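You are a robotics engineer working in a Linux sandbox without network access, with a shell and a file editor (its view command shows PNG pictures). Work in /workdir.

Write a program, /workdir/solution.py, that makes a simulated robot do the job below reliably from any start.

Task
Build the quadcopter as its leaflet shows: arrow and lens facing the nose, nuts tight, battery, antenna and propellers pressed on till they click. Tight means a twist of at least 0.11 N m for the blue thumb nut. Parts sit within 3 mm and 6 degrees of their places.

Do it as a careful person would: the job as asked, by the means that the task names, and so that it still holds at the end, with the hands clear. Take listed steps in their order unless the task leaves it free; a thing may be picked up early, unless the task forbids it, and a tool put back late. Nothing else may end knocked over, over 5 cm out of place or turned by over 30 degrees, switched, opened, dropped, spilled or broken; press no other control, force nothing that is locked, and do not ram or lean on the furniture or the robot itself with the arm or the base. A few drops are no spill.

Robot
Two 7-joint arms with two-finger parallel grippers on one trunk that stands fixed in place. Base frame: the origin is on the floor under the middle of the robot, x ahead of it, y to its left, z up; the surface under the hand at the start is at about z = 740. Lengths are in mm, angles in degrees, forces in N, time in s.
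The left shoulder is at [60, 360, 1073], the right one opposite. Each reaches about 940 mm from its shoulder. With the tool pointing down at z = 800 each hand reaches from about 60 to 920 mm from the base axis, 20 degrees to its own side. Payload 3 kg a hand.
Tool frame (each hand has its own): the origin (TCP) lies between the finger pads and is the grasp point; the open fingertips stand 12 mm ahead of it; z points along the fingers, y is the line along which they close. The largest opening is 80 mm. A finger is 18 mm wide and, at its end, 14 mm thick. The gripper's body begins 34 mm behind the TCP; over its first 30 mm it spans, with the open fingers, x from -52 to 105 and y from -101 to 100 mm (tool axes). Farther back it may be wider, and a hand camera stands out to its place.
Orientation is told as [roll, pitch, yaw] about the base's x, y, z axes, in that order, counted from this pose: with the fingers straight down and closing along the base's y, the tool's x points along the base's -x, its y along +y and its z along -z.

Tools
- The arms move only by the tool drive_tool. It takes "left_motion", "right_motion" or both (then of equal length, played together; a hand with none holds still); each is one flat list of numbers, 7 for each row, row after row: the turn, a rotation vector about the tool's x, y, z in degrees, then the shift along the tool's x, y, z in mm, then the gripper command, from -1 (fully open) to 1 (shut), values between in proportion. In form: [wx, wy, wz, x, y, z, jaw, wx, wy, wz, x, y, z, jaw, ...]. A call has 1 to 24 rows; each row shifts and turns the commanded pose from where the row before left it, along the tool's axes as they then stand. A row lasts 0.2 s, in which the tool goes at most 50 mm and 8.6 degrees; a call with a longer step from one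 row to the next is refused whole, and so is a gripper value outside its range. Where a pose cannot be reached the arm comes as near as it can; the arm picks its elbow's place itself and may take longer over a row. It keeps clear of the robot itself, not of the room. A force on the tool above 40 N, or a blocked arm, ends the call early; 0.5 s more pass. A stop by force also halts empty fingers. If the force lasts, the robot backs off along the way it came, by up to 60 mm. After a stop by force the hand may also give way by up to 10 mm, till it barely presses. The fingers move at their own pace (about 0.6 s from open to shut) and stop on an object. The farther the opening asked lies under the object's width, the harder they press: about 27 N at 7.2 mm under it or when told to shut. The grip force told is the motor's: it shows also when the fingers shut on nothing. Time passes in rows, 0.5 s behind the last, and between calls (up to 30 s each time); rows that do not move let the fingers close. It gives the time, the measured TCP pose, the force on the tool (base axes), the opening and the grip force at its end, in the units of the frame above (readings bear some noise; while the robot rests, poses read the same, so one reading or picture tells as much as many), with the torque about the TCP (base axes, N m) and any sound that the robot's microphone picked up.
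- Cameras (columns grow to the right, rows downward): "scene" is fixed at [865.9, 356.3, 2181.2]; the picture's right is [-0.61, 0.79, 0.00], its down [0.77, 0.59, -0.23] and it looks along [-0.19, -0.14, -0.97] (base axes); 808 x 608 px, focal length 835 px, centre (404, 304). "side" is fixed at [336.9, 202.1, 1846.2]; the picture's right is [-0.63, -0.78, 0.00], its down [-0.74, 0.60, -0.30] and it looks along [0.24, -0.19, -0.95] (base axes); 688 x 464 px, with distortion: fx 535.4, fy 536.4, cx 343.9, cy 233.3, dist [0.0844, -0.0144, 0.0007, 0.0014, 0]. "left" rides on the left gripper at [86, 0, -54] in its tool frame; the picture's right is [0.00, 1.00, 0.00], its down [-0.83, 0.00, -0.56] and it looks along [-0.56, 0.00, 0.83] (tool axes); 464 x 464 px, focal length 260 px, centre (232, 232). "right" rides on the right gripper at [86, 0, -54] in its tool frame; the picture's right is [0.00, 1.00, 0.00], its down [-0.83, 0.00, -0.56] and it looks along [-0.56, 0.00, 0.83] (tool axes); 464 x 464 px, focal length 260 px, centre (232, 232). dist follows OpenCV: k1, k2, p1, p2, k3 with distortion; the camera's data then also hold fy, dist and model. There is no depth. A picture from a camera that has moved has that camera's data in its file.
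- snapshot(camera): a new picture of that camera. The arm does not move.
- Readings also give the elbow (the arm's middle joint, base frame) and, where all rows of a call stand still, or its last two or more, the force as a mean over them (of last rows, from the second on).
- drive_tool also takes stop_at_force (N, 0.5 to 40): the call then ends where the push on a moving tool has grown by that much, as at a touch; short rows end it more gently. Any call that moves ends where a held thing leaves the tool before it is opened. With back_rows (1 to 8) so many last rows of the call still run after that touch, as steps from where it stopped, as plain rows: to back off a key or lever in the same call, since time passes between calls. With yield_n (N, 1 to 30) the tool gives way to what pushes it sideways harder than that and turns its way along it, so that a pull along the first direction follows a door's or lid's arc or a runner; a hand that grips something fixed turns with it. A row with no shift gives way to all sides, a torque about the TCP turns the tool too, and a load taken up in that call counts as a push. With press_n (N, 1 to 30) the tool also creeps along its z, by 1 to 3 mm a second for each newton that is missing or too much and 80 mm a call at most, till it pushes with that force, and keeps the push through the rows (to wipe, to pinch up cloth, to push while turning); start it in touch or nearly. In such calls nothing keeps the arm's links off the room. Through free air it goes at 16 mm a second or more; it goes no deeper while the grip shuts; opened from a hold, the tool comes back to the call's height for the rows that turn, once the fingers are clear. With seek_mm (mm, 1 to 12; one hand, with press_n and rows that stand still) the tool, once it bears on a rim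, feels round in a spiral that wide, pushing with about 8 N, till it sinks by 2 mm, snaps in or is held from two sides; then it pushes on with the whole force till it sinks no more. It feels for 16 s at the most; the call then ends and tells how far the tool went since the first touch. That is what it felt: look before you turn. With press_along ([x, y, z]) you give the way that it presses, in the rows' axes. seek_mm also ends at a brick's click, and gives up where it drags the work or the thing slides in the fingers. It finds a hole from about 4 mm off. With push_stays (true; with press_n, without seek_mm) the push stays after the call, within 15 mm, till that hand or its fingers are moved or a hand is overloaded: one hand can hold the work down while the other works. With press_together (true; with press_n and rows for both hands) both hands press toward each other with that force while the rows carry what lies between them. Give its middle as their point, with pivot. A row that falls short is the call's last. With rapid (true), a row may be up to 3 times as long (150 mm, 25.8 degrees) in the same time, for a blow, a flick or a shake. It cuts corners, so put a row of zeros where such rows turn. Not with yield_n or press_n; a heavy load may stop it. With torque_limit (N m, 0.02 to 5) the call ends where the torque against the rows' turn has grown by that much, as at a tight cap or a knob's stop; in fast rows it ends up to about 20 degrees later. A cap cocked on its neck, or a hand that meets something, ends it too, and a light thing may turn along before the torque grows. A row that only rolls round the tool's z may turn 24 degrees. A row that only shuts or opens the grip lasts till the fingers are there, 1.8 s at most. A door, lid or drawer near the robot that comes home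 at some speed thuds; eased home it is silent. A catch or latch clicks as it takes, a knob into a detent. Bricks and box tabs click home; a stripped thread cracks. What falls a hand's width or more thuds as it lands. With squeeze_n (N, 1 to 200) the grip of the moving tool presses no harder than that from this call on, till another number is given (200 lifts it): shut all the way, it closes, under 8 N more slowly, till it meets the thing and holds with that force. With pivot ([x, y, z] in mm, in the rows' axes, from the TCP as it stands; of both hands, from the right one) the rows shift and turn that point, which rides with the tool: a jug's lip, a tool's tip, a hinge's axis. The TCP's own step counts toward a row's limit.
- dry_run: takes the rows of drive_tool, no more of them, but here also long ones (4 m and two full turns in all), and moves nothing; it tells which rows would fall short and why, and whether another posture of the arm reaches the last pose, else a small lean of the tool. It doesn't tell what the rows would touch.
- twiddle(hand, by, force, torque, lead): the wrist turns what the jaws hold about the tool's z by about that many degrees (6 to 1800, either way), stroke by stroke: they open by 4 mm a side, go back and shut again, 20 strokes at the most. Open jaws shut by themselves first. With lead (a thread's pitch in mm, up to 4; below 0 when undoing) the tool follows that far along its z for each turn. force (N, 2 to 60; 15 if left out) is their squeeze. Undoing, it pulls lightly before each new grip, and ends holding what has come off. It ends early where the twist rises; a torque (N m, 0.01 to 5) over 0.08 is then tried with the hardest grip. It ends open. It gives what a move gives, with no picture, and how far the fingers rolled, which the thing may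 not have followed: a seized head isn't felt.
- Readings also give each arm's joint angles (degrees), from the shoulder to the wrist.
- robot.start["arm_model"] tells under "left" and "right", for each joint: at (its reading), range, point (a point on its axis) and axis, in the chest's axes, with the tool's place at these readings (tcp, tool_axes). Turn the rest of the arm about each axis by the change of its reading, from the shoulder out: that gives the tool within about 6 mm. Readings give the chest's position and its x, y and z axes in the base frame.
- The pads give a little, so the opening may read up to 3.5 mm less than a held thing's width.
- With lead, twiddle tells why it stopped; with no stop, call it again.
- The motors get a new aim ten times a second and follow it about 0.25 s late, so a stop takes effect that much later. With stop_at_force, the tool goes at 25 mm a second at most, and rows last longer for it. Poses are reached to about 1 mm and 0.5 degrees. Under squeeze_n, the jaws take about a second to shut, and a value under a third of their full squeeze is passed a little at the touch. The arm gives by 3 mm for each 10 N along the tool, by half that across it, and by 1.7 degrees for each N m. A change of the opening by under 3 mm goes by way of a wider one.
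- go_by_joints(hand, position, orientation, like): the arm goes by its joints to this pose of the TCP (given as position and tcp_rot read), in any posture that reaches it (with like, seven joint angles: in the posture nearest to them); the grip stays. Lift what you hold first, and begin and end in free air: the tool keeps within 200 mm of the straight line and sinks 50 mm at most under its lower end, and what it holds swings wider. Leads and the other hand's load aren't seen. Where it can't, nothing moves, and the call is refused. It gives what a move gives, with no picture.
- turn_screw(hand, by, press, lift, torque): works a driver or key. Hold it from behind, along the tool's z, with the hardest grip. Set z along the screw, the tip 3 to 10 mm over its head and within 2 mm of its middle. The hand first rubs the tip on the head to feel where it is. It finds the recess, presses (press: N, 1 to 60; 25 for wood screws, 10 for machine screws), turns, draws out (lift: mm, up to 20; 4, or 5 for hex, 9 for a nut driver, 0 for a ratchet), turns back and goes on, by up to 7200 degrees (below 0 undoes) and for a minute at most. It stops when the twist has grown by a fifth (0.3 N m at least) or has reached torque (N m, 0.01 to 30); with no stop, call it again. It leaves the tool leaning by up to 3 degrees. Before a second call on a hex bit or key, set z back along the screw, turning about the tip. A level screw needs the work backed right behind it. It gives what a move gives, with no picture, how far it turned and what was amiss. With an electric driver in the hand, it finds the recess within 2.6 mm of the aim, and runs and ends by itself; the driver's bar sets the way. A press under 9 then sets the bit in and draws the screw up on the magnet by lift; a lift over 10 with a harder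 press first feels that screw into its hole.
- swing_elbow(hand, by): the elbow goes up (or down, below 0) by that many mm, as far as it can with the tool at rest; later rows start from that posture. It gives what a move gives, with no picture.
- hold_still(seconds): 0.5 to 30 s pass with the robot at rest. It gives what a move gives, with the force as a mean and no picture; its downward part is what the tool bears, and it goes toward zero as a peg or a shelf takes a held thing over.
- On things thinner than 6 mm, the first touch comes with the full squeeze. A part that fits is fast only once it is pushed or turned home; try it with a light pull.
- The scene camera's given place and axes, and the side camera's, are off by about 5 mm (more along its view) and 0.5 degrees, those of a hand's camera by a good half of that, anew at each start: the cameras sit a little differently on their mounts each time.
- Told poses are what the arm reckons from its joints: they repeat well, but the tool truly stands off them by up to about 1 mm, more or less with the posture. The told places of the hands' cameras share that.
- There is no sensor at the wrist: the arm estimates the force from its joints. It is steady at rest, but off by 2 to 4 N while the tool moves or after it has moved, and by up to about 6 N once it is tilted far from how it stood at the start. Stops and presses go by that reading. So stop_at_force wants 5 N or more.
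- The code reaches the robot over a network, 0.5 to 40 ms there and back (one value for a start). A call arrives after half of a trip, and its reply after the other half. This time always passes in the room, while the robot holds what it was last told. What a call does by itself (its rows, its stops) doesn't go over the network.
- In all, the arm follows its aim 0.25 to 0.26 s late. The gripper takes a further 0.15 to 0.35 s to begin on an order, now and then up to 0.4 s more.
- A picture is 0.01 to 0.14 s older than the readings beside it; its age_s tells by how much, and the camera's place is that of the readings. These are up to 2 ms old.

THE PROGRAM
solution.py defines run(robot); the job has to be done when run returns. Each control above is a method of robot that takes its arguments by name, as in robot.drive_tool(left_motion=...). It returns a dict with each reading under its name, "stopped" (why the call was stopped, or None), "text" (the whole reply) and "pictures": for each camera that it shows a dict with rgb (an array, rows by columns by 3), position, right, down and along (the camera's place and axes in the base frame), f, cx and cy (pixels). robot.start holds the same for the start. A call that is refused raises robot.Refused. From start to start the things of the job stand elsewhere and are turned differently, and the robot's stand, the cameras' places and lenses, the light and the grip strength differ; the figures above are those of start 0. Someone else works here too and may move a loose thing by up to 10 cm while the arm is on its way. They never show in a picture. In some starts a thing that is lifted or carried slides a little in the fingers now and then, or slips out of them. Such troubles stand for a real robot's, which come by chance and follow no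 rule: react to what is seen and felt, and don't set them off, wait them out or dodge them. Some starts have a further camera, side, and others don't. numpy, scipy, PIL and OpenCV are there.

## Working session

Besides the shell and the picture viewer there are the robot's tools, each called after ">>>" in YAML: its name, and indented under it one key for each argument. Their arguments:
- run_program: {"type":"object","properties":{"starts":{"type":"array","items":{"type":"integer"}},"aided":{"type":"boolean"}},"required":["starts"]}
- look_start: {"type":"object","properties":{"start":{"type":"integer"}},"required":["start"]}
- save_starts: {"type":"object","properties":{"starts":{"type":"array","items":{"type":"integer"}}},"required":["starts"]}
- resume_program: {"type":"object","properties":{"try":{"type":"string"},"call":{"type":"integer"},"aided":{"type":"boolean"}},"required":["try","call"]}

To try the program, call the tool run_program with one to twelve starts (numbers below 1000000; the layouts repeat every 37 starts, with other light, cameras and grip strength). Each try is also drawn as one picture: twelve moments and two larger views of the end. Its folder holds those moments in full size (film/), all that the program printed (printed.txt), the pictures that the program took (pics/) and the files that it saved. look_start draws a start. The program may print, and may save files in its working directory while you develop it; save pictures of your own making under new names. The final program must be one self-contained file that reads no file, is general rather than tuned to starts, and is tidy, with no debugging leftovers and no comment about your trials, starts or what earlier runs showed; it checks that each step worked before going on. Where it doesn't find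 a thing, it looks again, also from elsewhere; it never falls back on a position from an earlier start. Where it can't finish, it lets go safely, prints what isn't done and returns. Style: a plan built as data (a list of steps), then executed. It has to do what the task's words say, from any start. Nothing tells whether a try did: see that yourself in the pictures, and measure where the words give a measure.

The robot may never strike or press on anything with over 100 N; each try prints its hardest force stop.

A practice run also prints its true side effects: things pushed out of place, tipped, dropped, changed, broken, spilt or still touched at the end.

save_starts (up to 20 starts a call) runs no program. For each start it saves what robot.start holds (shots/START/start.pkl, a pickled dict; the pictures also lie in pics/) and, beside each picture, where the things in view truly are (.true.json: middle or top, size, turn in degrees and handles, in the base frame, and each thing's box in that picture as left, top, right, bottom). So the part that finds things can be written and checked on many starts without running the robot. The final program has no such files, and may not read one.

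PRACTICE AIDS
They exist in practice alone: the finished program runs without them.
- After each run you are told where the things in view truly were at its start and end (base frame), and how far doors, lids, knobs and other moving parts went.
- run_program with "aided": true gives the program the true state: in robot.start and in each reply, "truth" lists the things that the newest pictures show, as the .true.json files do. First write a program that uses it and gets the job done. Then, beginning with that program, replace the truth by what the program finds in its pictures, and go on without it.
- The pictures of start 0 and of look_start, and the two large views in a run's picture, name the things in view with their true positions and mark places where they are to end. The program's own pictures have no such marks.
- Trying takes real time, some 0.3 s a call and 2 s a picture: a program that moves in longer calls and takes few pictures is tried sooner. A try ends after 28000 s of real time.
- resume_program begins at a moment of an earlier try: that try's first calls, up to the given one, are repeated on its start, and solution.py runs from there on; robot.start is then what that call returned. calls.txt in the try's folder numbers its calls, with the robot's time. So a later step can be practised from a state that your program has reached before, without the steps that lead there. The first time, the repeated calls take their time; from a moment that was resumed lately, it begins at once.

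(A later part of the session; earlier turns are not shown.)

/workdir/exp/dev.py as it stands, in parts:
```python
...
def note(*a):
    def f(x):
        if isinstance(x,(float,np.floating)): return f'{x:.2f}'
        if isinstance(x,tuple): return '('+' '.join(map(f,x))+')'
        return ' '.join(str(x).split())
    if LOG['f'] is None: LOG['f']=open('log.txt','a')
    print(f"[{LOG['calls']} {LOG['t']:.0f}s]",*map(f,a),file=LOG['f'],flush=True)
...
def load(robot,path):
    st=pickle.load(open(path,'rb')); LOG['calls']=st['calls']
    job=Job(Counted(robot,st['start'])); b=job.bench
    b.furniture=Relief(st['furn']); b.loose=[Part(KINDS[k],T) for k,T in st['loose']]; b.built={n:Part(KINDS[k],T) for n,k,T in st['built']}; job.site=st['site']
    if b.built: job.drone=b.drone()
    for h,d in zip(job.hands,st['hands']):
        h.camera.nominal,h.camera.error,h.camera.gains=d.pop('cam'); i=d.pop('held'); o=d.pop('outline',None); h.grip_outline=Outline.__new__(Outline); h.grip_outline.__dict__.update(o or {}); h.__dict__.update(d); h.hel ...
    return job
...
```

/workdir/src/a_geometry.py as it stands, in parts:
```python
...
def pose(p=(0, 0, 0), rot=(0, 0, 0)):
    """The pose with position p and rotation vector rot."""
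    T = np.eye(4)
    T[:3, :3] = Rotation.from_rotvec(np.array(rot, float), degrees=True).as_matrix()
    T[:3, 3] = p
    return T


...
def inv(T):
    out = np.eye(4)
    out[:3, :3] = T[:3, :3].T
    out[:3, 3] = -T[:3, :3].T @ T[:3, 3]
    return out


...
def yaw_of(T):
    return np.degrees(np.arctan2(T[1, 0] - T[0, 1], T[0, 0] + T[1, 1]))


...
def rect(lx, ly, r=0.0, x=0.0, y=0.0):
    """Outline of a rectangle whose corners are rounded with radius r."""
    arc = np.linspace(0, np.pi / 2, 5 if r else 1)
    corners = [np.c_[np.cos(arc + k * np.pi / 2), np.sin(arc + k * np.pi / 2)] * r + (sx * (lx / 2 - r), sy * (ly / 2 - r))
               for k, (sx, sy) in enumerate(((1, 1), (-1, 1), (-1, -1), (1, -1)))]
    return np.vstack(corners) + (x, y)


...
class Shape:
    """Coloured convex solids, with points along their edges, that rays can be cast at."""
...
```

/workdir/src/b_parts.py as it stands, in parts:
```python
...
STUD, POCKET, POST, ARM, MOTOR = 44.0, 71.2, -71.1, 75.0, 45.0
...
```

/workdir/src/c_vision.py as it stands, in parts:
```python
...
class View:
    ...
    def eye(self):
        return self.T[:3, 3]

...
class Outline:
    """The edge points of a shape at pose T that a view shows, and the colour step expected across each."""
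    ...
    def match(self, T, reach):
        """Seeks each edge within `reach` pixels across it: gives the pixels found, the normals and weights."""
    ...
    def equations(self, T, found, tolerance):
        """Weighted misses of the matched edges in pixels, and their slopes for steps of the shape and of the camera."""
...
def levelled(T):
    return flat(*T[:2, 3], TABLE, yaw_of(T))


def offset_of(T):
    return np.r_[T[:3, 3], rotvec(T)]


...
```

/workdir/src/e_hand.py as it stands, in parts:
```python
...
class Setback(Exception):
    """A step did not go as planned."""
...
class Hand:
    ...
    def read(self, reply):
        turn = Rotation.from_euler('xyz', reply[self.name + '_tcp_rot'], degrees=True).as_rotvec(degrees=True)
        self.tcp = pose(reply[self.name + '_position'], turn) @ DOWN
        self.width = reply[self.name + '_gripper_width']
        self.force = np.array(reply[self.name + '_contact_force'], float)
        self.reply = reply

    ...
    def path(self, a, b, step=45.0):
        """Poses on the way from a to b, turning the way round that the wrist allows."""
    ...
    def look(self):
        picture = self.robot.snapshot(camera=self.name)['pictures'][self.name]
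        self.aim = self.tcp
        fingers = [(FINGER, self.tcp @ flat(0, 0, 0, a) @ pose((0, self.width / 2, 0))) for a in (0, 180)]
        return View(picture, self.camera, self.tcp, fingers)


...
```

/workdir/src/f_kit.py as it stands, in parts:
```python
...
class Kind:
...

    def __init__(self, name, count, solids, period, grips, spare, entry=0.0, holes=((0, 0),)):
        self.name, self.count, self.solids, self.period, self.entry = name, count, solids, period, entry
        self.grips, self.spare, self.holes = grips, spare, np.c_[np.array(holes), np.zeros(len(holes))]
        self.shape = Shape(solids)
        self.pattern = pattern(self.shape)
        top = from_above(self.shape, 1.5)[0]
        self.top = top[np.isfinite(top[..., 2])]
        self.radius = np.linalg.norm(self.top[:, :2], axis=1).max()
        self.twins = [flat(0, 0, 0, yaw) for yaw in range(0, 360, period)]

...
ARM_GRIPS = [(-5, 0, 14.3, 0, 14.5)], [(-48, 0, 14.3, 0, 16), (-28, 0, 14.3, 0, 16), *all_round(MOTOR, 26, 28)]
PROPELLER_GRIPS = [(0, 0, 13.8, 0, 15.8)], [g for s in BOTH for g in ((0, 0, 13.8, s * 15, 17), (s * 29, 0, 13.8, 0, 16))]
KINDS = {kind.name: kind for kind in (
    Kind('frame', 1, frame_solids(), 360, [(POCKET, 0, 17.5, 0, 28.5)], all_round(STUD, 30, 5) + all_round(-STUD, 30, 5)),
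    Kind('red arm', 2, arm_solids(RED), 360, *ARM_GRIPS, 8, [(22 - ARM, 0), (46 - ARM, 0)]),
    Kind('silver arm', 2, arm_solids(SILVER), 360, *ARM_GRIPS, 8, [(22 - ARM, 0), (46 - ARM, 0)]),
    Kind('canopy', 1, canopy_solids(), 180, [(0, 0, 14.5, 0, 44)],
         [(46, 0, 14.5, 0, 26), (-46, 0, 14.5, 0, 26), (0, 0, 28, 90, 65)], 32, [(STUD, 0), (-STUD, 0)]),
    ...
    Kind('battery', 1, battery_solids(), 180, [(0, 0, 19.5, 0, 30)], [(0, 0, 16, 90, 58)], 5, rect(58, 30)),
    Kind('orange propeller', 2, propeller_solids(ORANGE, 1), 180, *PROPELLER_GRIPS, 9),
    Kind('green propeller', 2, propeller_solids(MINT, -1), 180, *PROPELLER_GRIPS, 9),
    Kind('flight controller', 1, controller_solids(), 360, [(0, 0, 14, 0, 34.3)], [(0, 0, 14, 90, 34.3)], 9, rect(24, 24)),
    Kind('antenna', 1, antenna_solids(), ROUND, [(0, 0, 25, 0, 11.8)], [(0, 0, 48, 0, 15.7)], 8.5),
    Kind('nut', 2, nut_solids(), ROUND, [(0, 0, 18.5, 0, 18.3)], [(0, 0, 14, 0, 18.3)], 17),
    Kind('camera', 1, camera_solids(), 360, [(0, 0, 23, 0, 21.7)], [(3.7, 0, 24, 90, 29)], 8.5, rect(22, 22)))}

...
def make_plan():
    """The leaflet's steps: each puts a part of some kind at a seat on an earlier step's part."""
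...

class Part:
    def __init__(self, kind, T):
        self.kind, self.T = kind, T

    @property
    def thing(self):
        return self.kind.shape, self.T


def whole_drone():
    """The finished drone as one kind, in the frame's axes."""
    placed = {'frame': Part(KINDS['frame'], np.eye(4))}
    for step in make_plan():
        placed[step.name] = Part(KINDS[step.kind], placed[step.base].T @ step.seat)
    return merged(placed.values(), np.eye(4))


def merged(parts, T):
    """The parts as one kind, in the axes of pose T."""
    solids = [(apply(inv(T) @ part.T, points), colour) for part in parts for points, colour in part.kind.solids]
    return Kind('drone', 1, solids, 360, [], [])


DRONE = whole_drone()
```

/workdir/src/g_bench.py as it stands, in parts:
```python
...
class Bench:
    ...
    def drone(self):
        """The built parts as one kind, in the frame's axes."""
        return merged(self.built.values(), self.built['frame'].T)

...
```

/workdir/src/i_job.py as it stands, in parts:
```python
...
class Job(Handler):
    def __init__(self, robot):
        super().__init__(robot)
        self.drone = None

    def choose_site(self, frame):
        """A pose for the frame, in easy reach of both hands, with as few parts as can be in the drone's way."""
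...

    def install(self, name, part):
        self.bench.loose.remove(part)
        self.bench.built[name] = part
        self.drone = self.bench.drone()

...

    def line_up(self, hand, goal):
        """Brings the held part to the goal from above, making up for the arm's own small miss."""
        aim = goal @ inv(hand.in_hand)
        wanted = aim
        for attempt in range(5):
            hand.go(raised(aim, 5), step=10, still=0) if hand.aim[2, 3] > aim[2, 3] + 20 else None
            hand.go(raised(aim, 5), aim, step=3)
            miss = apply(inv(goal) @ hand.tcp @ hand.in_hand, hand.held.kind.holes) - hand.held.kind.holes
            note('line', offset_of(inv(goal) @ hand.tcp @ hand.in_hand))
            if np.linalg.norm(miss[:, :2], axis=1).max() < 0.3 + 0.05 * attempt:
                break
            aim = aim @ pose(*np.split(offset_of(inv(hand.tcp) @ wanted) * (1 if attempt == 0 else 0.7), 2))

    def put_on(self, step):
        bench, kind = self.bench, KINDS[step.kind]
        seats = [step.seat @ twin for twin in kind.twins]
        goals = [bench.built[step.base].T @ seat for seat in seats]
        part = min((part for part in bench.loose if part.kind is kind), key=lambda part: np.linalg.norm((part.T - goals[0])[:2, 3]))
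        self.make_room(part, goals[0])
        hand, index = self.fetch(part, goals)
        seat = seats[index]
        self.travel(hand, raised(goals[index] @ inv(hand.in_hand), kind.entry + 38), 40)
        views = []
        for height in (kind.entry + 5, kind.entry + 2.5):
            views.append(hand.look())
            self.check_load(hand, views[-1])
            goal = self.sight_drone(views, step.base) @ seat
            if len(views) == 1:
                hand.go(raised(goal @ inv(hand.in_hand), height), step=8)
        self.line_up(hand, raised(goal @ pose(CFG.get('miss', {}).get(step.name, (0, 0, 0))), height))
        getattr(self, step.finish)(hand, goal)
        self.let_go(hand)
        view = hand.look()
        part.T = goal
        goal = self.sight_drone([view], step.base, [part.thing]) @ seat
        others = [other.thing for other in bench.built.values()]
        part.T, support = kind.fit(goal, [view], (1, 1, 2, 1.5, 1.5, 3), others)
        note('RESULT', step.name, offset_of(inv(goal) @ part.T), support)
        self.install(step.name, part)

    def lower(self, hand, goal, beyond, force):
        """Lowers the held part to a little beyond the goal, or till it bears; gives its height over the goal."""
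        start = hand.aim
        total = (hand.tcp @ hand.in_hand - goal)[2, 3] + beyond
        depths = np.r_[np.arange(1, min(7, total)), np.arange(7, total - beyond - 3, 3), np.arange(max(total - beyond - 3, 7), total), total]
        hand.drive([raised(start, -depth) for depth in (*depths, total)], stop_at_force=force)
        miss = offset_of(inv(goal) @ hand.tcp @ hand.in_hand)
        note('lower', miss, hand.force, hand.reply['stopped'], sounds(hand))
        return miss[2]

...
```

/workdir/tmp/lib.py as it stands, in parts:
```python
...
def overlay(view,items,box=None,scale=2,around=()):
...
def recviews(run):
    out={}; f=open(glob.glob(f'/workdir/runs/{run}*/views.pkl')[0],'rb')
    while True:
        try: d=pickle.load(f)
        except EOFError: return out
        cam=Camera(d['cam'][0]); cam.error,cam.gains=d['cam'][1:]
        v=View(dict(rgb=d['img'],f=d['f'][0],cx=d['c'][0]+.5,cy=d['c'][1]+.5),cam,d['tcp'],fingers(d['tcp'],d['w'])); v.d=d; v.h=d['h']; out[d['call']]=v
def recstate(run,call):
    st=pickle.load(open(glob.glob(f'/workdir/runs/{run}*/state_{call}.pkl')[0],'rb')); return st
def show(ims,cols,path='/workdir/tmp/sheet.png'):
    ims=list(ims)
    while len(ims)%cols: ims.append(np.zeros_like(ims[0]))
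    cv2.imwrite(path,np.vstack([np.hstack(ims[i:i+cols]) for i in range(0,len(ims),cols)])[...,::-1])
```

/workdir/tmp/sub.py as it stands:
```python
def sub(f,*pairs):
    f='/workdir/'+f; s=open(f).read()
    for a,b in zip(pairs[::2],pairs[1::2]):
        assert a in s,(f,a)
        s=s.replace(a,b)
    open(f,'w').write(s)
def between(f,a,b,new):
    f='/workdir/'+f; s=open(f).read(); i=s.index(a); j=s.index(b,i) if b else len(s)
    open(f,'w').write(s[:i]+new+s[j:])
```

View /workdir/tmp/sheet.png

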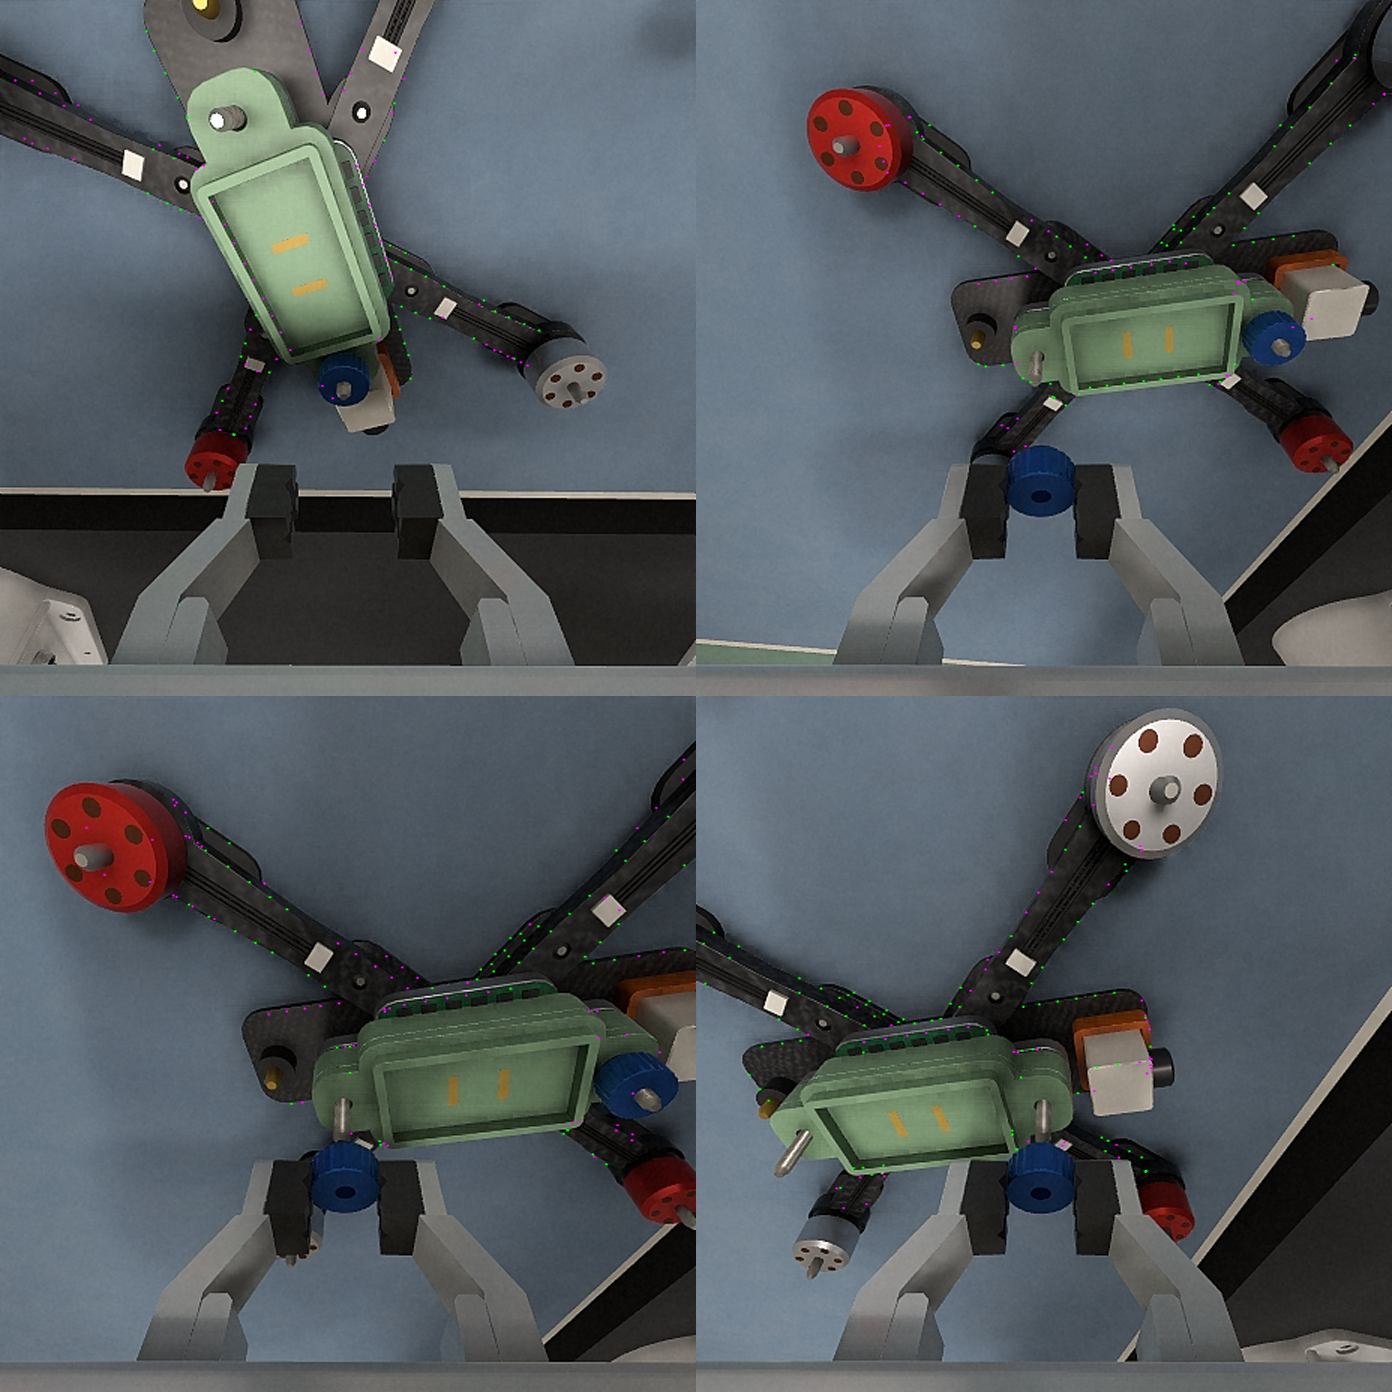

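```bash
cd /workdir && python - <<'E'
import sys; sys.path.insert(0,'tmp')
from sub import *
between('src/f_kit.py',"class Part:","def whole_drone",'''class Part:
    """A part at pose T; once built in, it belongs at `seat` on its `base`."""

    def __init__(self, kind, T):
        self.kind, self.T, self.base, self.seat = kind, T, None, None

    @property
    def thing(self):
        return self.kind.shape, self.T

    @property
    def misfit(self):
        return offset_of(inv(self.base.T @ self.seat) @ self.T)


def fit_together(parts, views, around=(), reaches=(7, 4, 2.5, 1.5)):
    """Fits the frame, which comes first, and the parts that sit on it with some play; gives each part's edge supports."""
    prior, drawn = levelled(parts[0].T), None
    for reach in reaches:
        if drawn is None or np.abs(offset_of(inv(drawn) @ parts[0].T)).max() > 1.5:
            drawn = parts[0].T
            outlines = [(index, Outline(part.kind.shape, part.T, view, [*(p.thing for p in parts if p is not part), *around], 350))
                        for index, part in enumerate(parts) for view in views]
            outlines = [(index, outline) for index, outline in outlines if len(outline.points) > 5]
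        matches = [outline.match(parts[index].T, reach) for index, outline in outlines]
        for tolerance in (reach, reach / 2, reach / 2):
            blocks = [(-offset_of(inv(prior) @ parts[0].T), {0: np.eye(6)}, (6, 6, 0.7, 0.2, 0.2, 6))]
            for index, part in enumerate(parts[1:], 1):
                back = inv(part.T) @ part.base.T
                carried = np.kron(np.eye(2), back[:3, :3])
                carried[:3, 3:] = np.radians(np.cross(back[:3, 3], back[:3, :3].T).T)
                blocks.append((-part.misfit, {index: np.eye(6), parts.index(part.base): -carried}, part.kind.play))
            for (index, outline), found in zip(outlines, matches):
                miss, slopes = outline.equations(parts[index].T, found, tolerance)
                blocks.append((miss, {index: slopes[:, :6]}, np.ones(len(miss))))
            A = np.vstack([np.hstack([slopes.get(index, np.zeros((len(miss), 6))) for index in range(len(parts))])
                           / np.array(spread)[:, None] for miss, slopes, spread in blocks])
            b = np.concatenate([miss / spread for miss, _, spread in blocks])
            for part, step in zip(parts, np.linalg.solve(A.T @ A, A.T @ b).reshape(-1, 6)):
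                part.T = part.T @ pose(step[:3], step[3:])
    return [np.concatenate([[], *(outline.support(part.T) for index, outline in outlines if parts[index] is part)]) for part in parts]


''')
sub('src/f_kit.py',"entry=0.0, holes=((0, 0),)):","entry=0.0, holes=((0, 0),), play=(0.35, 0.35, 0.2, 0.3, 0.3, 0.6)):",
"        self.shape = Shape(solids)\n","        self.shape, self.play = Shape(solids), np.array(play)\n",
"*ARM_GRIPS, 8, [(22 - ARM, 0), (46 - ARM, 0)]),","*ARM_GRIPS, 8, ARM_HOLES, ARM_PLAY),",
"PROPELLER_GRIPS = ","ARM_HOLES, ARM_PLAY = [(22 - ARM, 0), (46 - ARM, 0)], (0.3, 0.9, 0.25, 0.4, 0.3, 1)\nPROPELLER_GRIPS = ",
"*PROPELLER_GRIPS, 9),","*PROPELLER_GRIPS, 9, play=(0.2, 0.2, 0.3, 0.7, 0.7, 15)),",
"15.7)], 8.5),","15.7)], 8.5, play=(0.2, 0.2, 0.3, 1, 1, 0.01)),",
"18.3)], 17),","18.3)], 17, play=(0.15, 0.15, 1.5, 0.3, 0.3, 0.01)),",
"8.5, rect(22, 22)))}","8.5, rect(22, 22), (0.35, 0.35, 0.4, 1, 1, 1.5)))}")
between('src/i_job.py',"    def install(self","    def line_up(",'''    def install(self, name, part, base=None, seat=None):
        self.bench.loose.remove(part)
        self.bench.built[name] = part
        part.base, part.seat = base, seat

    def sight_drone(self, views):
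        """Refines the poses of the drone's parts from the views; tells for each what share of its edges is found."""
        parts = list(self.bench.built.values())
        before = [part.T for part in parts]
        supports = fit_together(parts, views)
        note('drone', offset_of(inv(before[0]) @ parts[0].T), np.concatenate(supports).mean(), np.array([s.mean() if len(s) else -1 for s in supports]))
        if not np.concatenate(supports).mean() > 0.45:
            for part, T in zip(parts, before):
                part.T = T
            raise Setback('the drone is not where it was')
        self.site = parts[0].T
        return dict(zip(self.bench.built, supports))

''')
sub('src/i_job.py',"""    def __init__(self, robot):
        super().__init__(robot)
        self.drone = None

""","","            goal = self.sight_drone(views, step.base) @ seat\n","            self.sight_drone(views)\n            goal = bench.built[step.base].T @ seat\n")
between('src/i_job.py',"        view = hand.look()\n        part.T = goal","    def lower(",'''        part.T = goal
        self.install(step.name, part, bench.built[step.base], seat)
        support = self.sight_drone([hand.look()])[step.name]
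        note('RESULT', step.name, part.misfit, support.mean(), len(support))

''')
sub('exp/dev.py',"    if b.built: job.drone=b.drone()\n","""    for s in make_plan():
        if s.name in b.built:
            p=b.built[s.name]; p.base=b.built[s.base]; p.seat=min((s.seat@t for t in p.kind.twins),key=lambda S:abs(yaw_of(inv(p.base.T@S)@p.T)))
""")
E
cat > tmp/t11.py <<'E'
exec(open('tmp/lib.py').read())
import sys
def getparts(st):
    B={n:Part(KINDS[k],T) for n,k,T in st['built']}
    for s in make_plan():
        if s.name in B and s.base: p=B[s.name]; p.base=B[s.base]; p.seat=min((s.seat@t for t in p.kind.twins),key=lambda S:abs(yaw_of(inv(p.base.T@S)@p.T)))
    return B
if __name__=='__main__':
  run,call=sys.argv[1],int(sys.argv[2]); V=recviews(run); st=recstate(run,call)
  ims=[]
  for c in map(int,sys.argv[3:]):
    B=getparts(st); parts=list(B.values()); T0=parts[0].T
    v=V[c]
    if v.d['held']: v.hidden.append((KINDS[v.d['held'][0]].shape,v.tcp@v.d['held'][1]))
    t=time.time(); S=fit_together(parts,[v]); print(c,offset_of(inv(T0)@parts[0].T),np.concatenate(S).mean(),time.time()-t)
    for (n,p),s in zip(B.items(),S): print('   ',n,p.misfit if p.base else '',len(s),round(s.mean(),2) if len(s) else '')
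    im=None
    for p in parts:
        o=overlay(v,[p.thing],scale=1.5,around=[q.thing for q in parts if q is not p]); b=overlay(v,[],scale=1.5)
        if im is None: im=b.copy()
        m=(o!=b).any(2); im[m]=o[m]
    ims.append(im)
  show(ims,2)
E
python tmp/t11.py 023 330 330 341 343 283
```

```text
330 [-0.42  0.59  0.3  -0.13  0.1  -0.43] 0.7396199581085772 0.16534924507141113
    frame  51 0.65
    front right arm [-0.01 -0.05 -0.01  0.    0.01 -0.35] 65 0.37
    front left arm [-0.01 -0.09  0.02 -0.09 -0.03 -0.67] 108 0.81
    rear left arm [ 0.    0.33 -0.   -0.01 -0.   -0.25] 41 0.15
    rear right arm [ 0.01  0.9   0.01 -0.09 -0.07  1.62] 151 0.84
    power board [ 0.    0.49 -0.   -0.05  0.    0.02] 19 0.83
    flight controller [-0.  0.  0.  0.  0. -0.] 0 
    camera [-0. -0. -0.  0.  0. -0.] 0 
    canopy [ 0.04 -0.15  0.02  0.    0.05  0.07] 210 0.87
    front nut [-0.  0. -0.  0. -0. -0.] 0 
341 [-0.35  0.92  0.83 -0.19  0.01 -0.32] 0.7320819374119062 0.16500401496887207
    frame  57 0.53
    front right arm [-0.02  0.21 -0.02 -0.   -0.01 -0.12] 13 0.98
    front left arm [-0.06 -0.45  0.01 -0.11 -0.05 -0.8 ] 179 0.89
    rear left arm [ 0.08  0.87  0.05 -0.03  0.01  0.96] 125 0.51
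    rear right arm [ 0.02  0.76  0.03 -0.04 -0.04  0.86] 42 0.79
    power board [ 0.02  0.36 -0.05 -0.08 -0.01 -0.12] 26 0.23
    flight controller [-0.  0. -0. -0.  0. -0.] 0 
    camera [-0. -0. -0. -0.  0. -0.] 0 
    canopy [ 0.06 -0.03  0.08 -0.21  0.01  0.05] 203 0.84
    front nut [ 0.   -0.   -0.16  0.    0.   -0.  ] 6 0.19
343 [-0.15  1.51  0.62 -0.19  0.01 -0.25] 0.7133203685018179 0.1702253818511963
    frame  58 0.61
    front right arm [0.02 0.41 0.01 0.01 0.02 0.53] 65 0.42
    front left arm [-0.02 -0.43 -0.03 -0.05 -0.06 -0.79] 150 0.94
    rear left arm [ 0.02  1.13  0.04  0.03 -0.04  1.09] 159 0.65
    rear right arm [ 0. -0.  0.  0. -0. -0.] 0 
    power board [ 0.01  0.49 -0.08 -0.13 -0.01 -0.06] 25 0.25
    flight controller [ 0.  0. -0. -0.  0. -0.] 0 
    camera [-0. -0. -0. -0.  0. -0.] 0 
    canopy [-0.01 -0.12  0.1  -0.22  0.01  0.08] 211 0.8
    front nut [-0.01  0.01  0.94 -0.01 -0.01 -0.  ] 10 0.14
283 [-0.28 -0.05  0.52 -0.19  0.01 -0.14] 0.6687784953887529 0.17398762702941895
    frame  71 0.65
    front right arm [ 0.02 -0.03  0.01  0.   -0.    0.01] 39 0.73
    front left arm [ 0.04 -0.33  0.01  0.1   0.    0.27] 128 0.49
    rear left arm [-0.    0.63  0.02  0.13 -0.06  0.6 ] 129 0.89
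    rear right arm [ 0.05 -0.38  0.04  0.03  0.02 -0.14] 26 0.16
    power board [ 0.01  0.57 -0.09 -0.15  0.03  0.17] 31 0.36
    flight controller [ 0.  0.  0. -0.  0.  0.] 0 
    camera [ 0.05 -0.04  0.05  0.22  0.17 -0.  ] 34 0.53
    canopy [-0.1  -0.08  0.04 -0.12 -0.04  0.11] 174 0.86
    front nut [ 0.01  0.    0.23 -0.    0.01 -0.  ] 21 0.06
```

View /workdir/tmp/sheet.png

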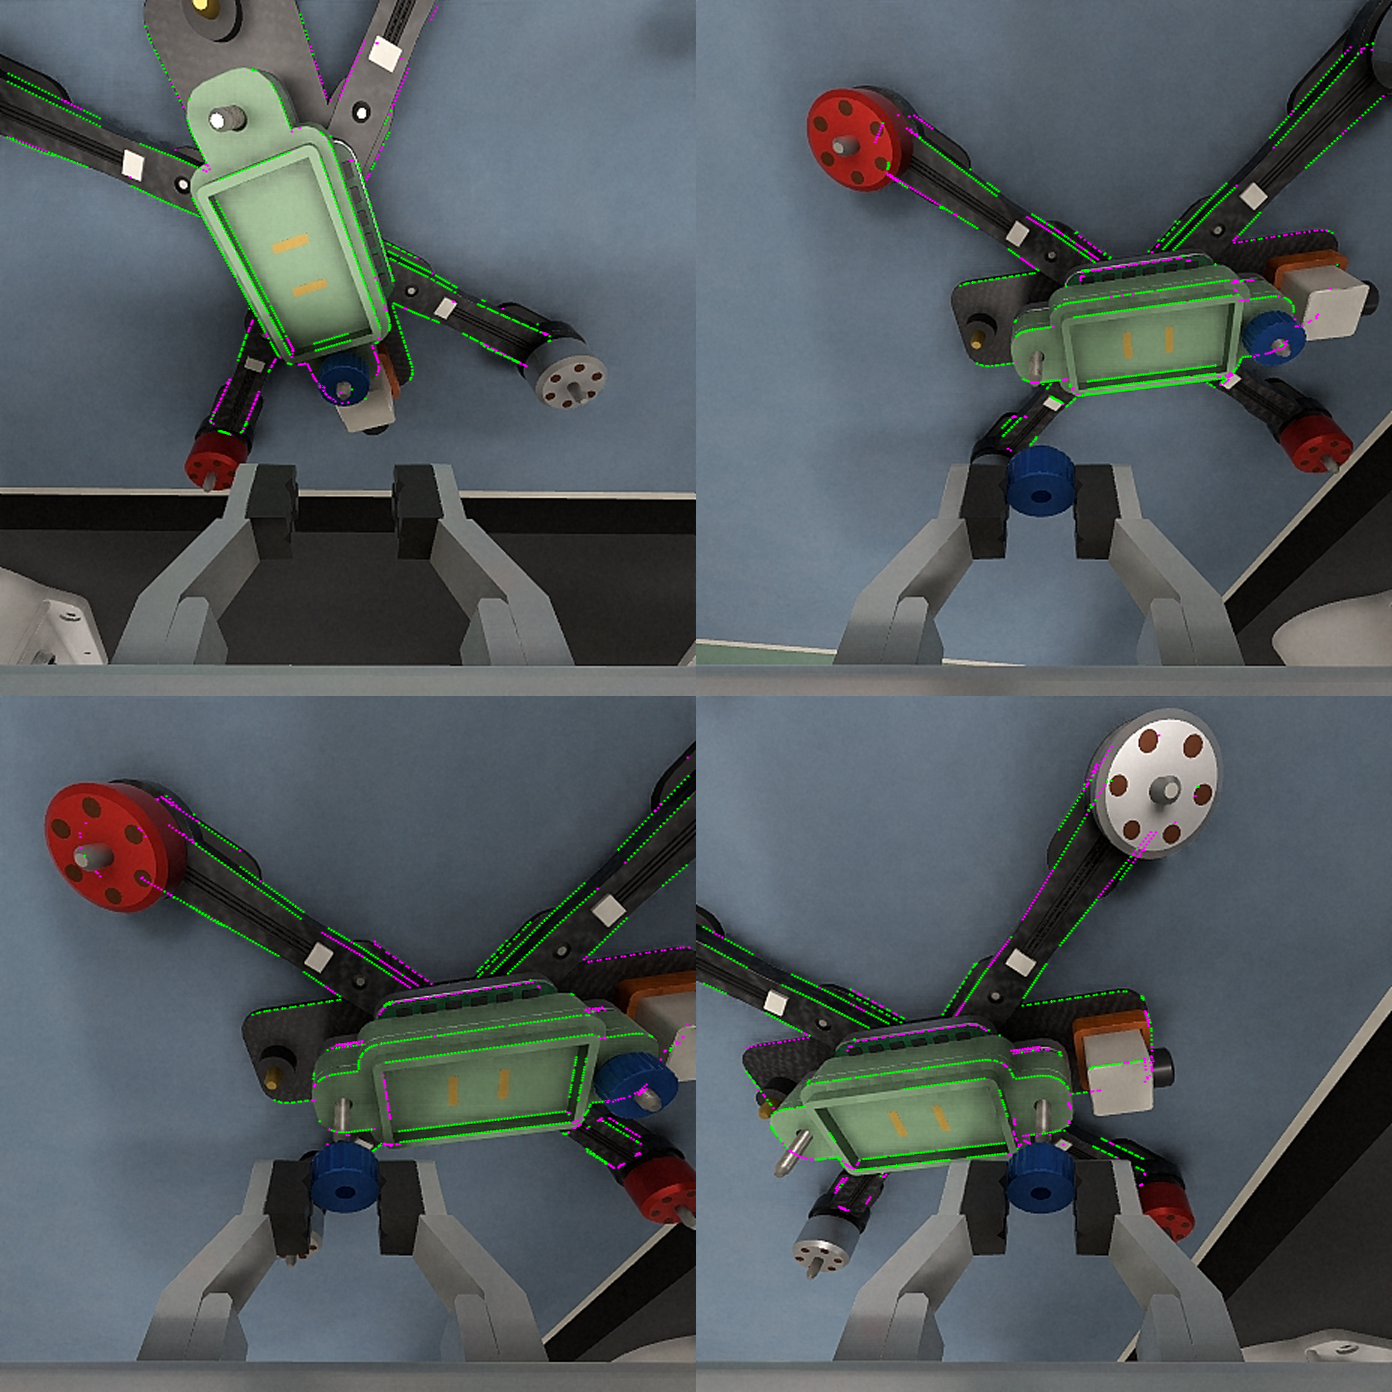

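```bash
cd /workdir && wc -l src/*.py exp/*.py && cat build.py && cat exp/cfg.json
```

```text
  159 src/a_geometry.py
  101 src/b_parts.py
  230 src/c_vision.py
  181 src/d_search.py
  126 src/e_hand.py
  127 src/f_kit.py
   84 src/g_bench.py
  325 src/h_moves.py
  168 src/i_job.py
   52 exp/dev.py
   15 exp/dev0.py
   76 exp/e1.py
   17 exp/e2.py
    9 exp/e3.py
   12 exp/e4.py
   16 exp/e5.py
   19 exp/e6.py
 1717 total
"""build.py [extra files...]: concatenates src/*.py (+ extras) into solution.py"""
import glob,sys
files=sorted(glob.glob('/workdir/src/*.py'))+sys.argv[1:]
open('/workdir/solution.py','w').write(''.join(open(f).read() for f in files))
print('built',len(files),'files')
{"state":"014_start0/state_224.pkl","miss":{"camera":[0.9,0.5,0]}}
```

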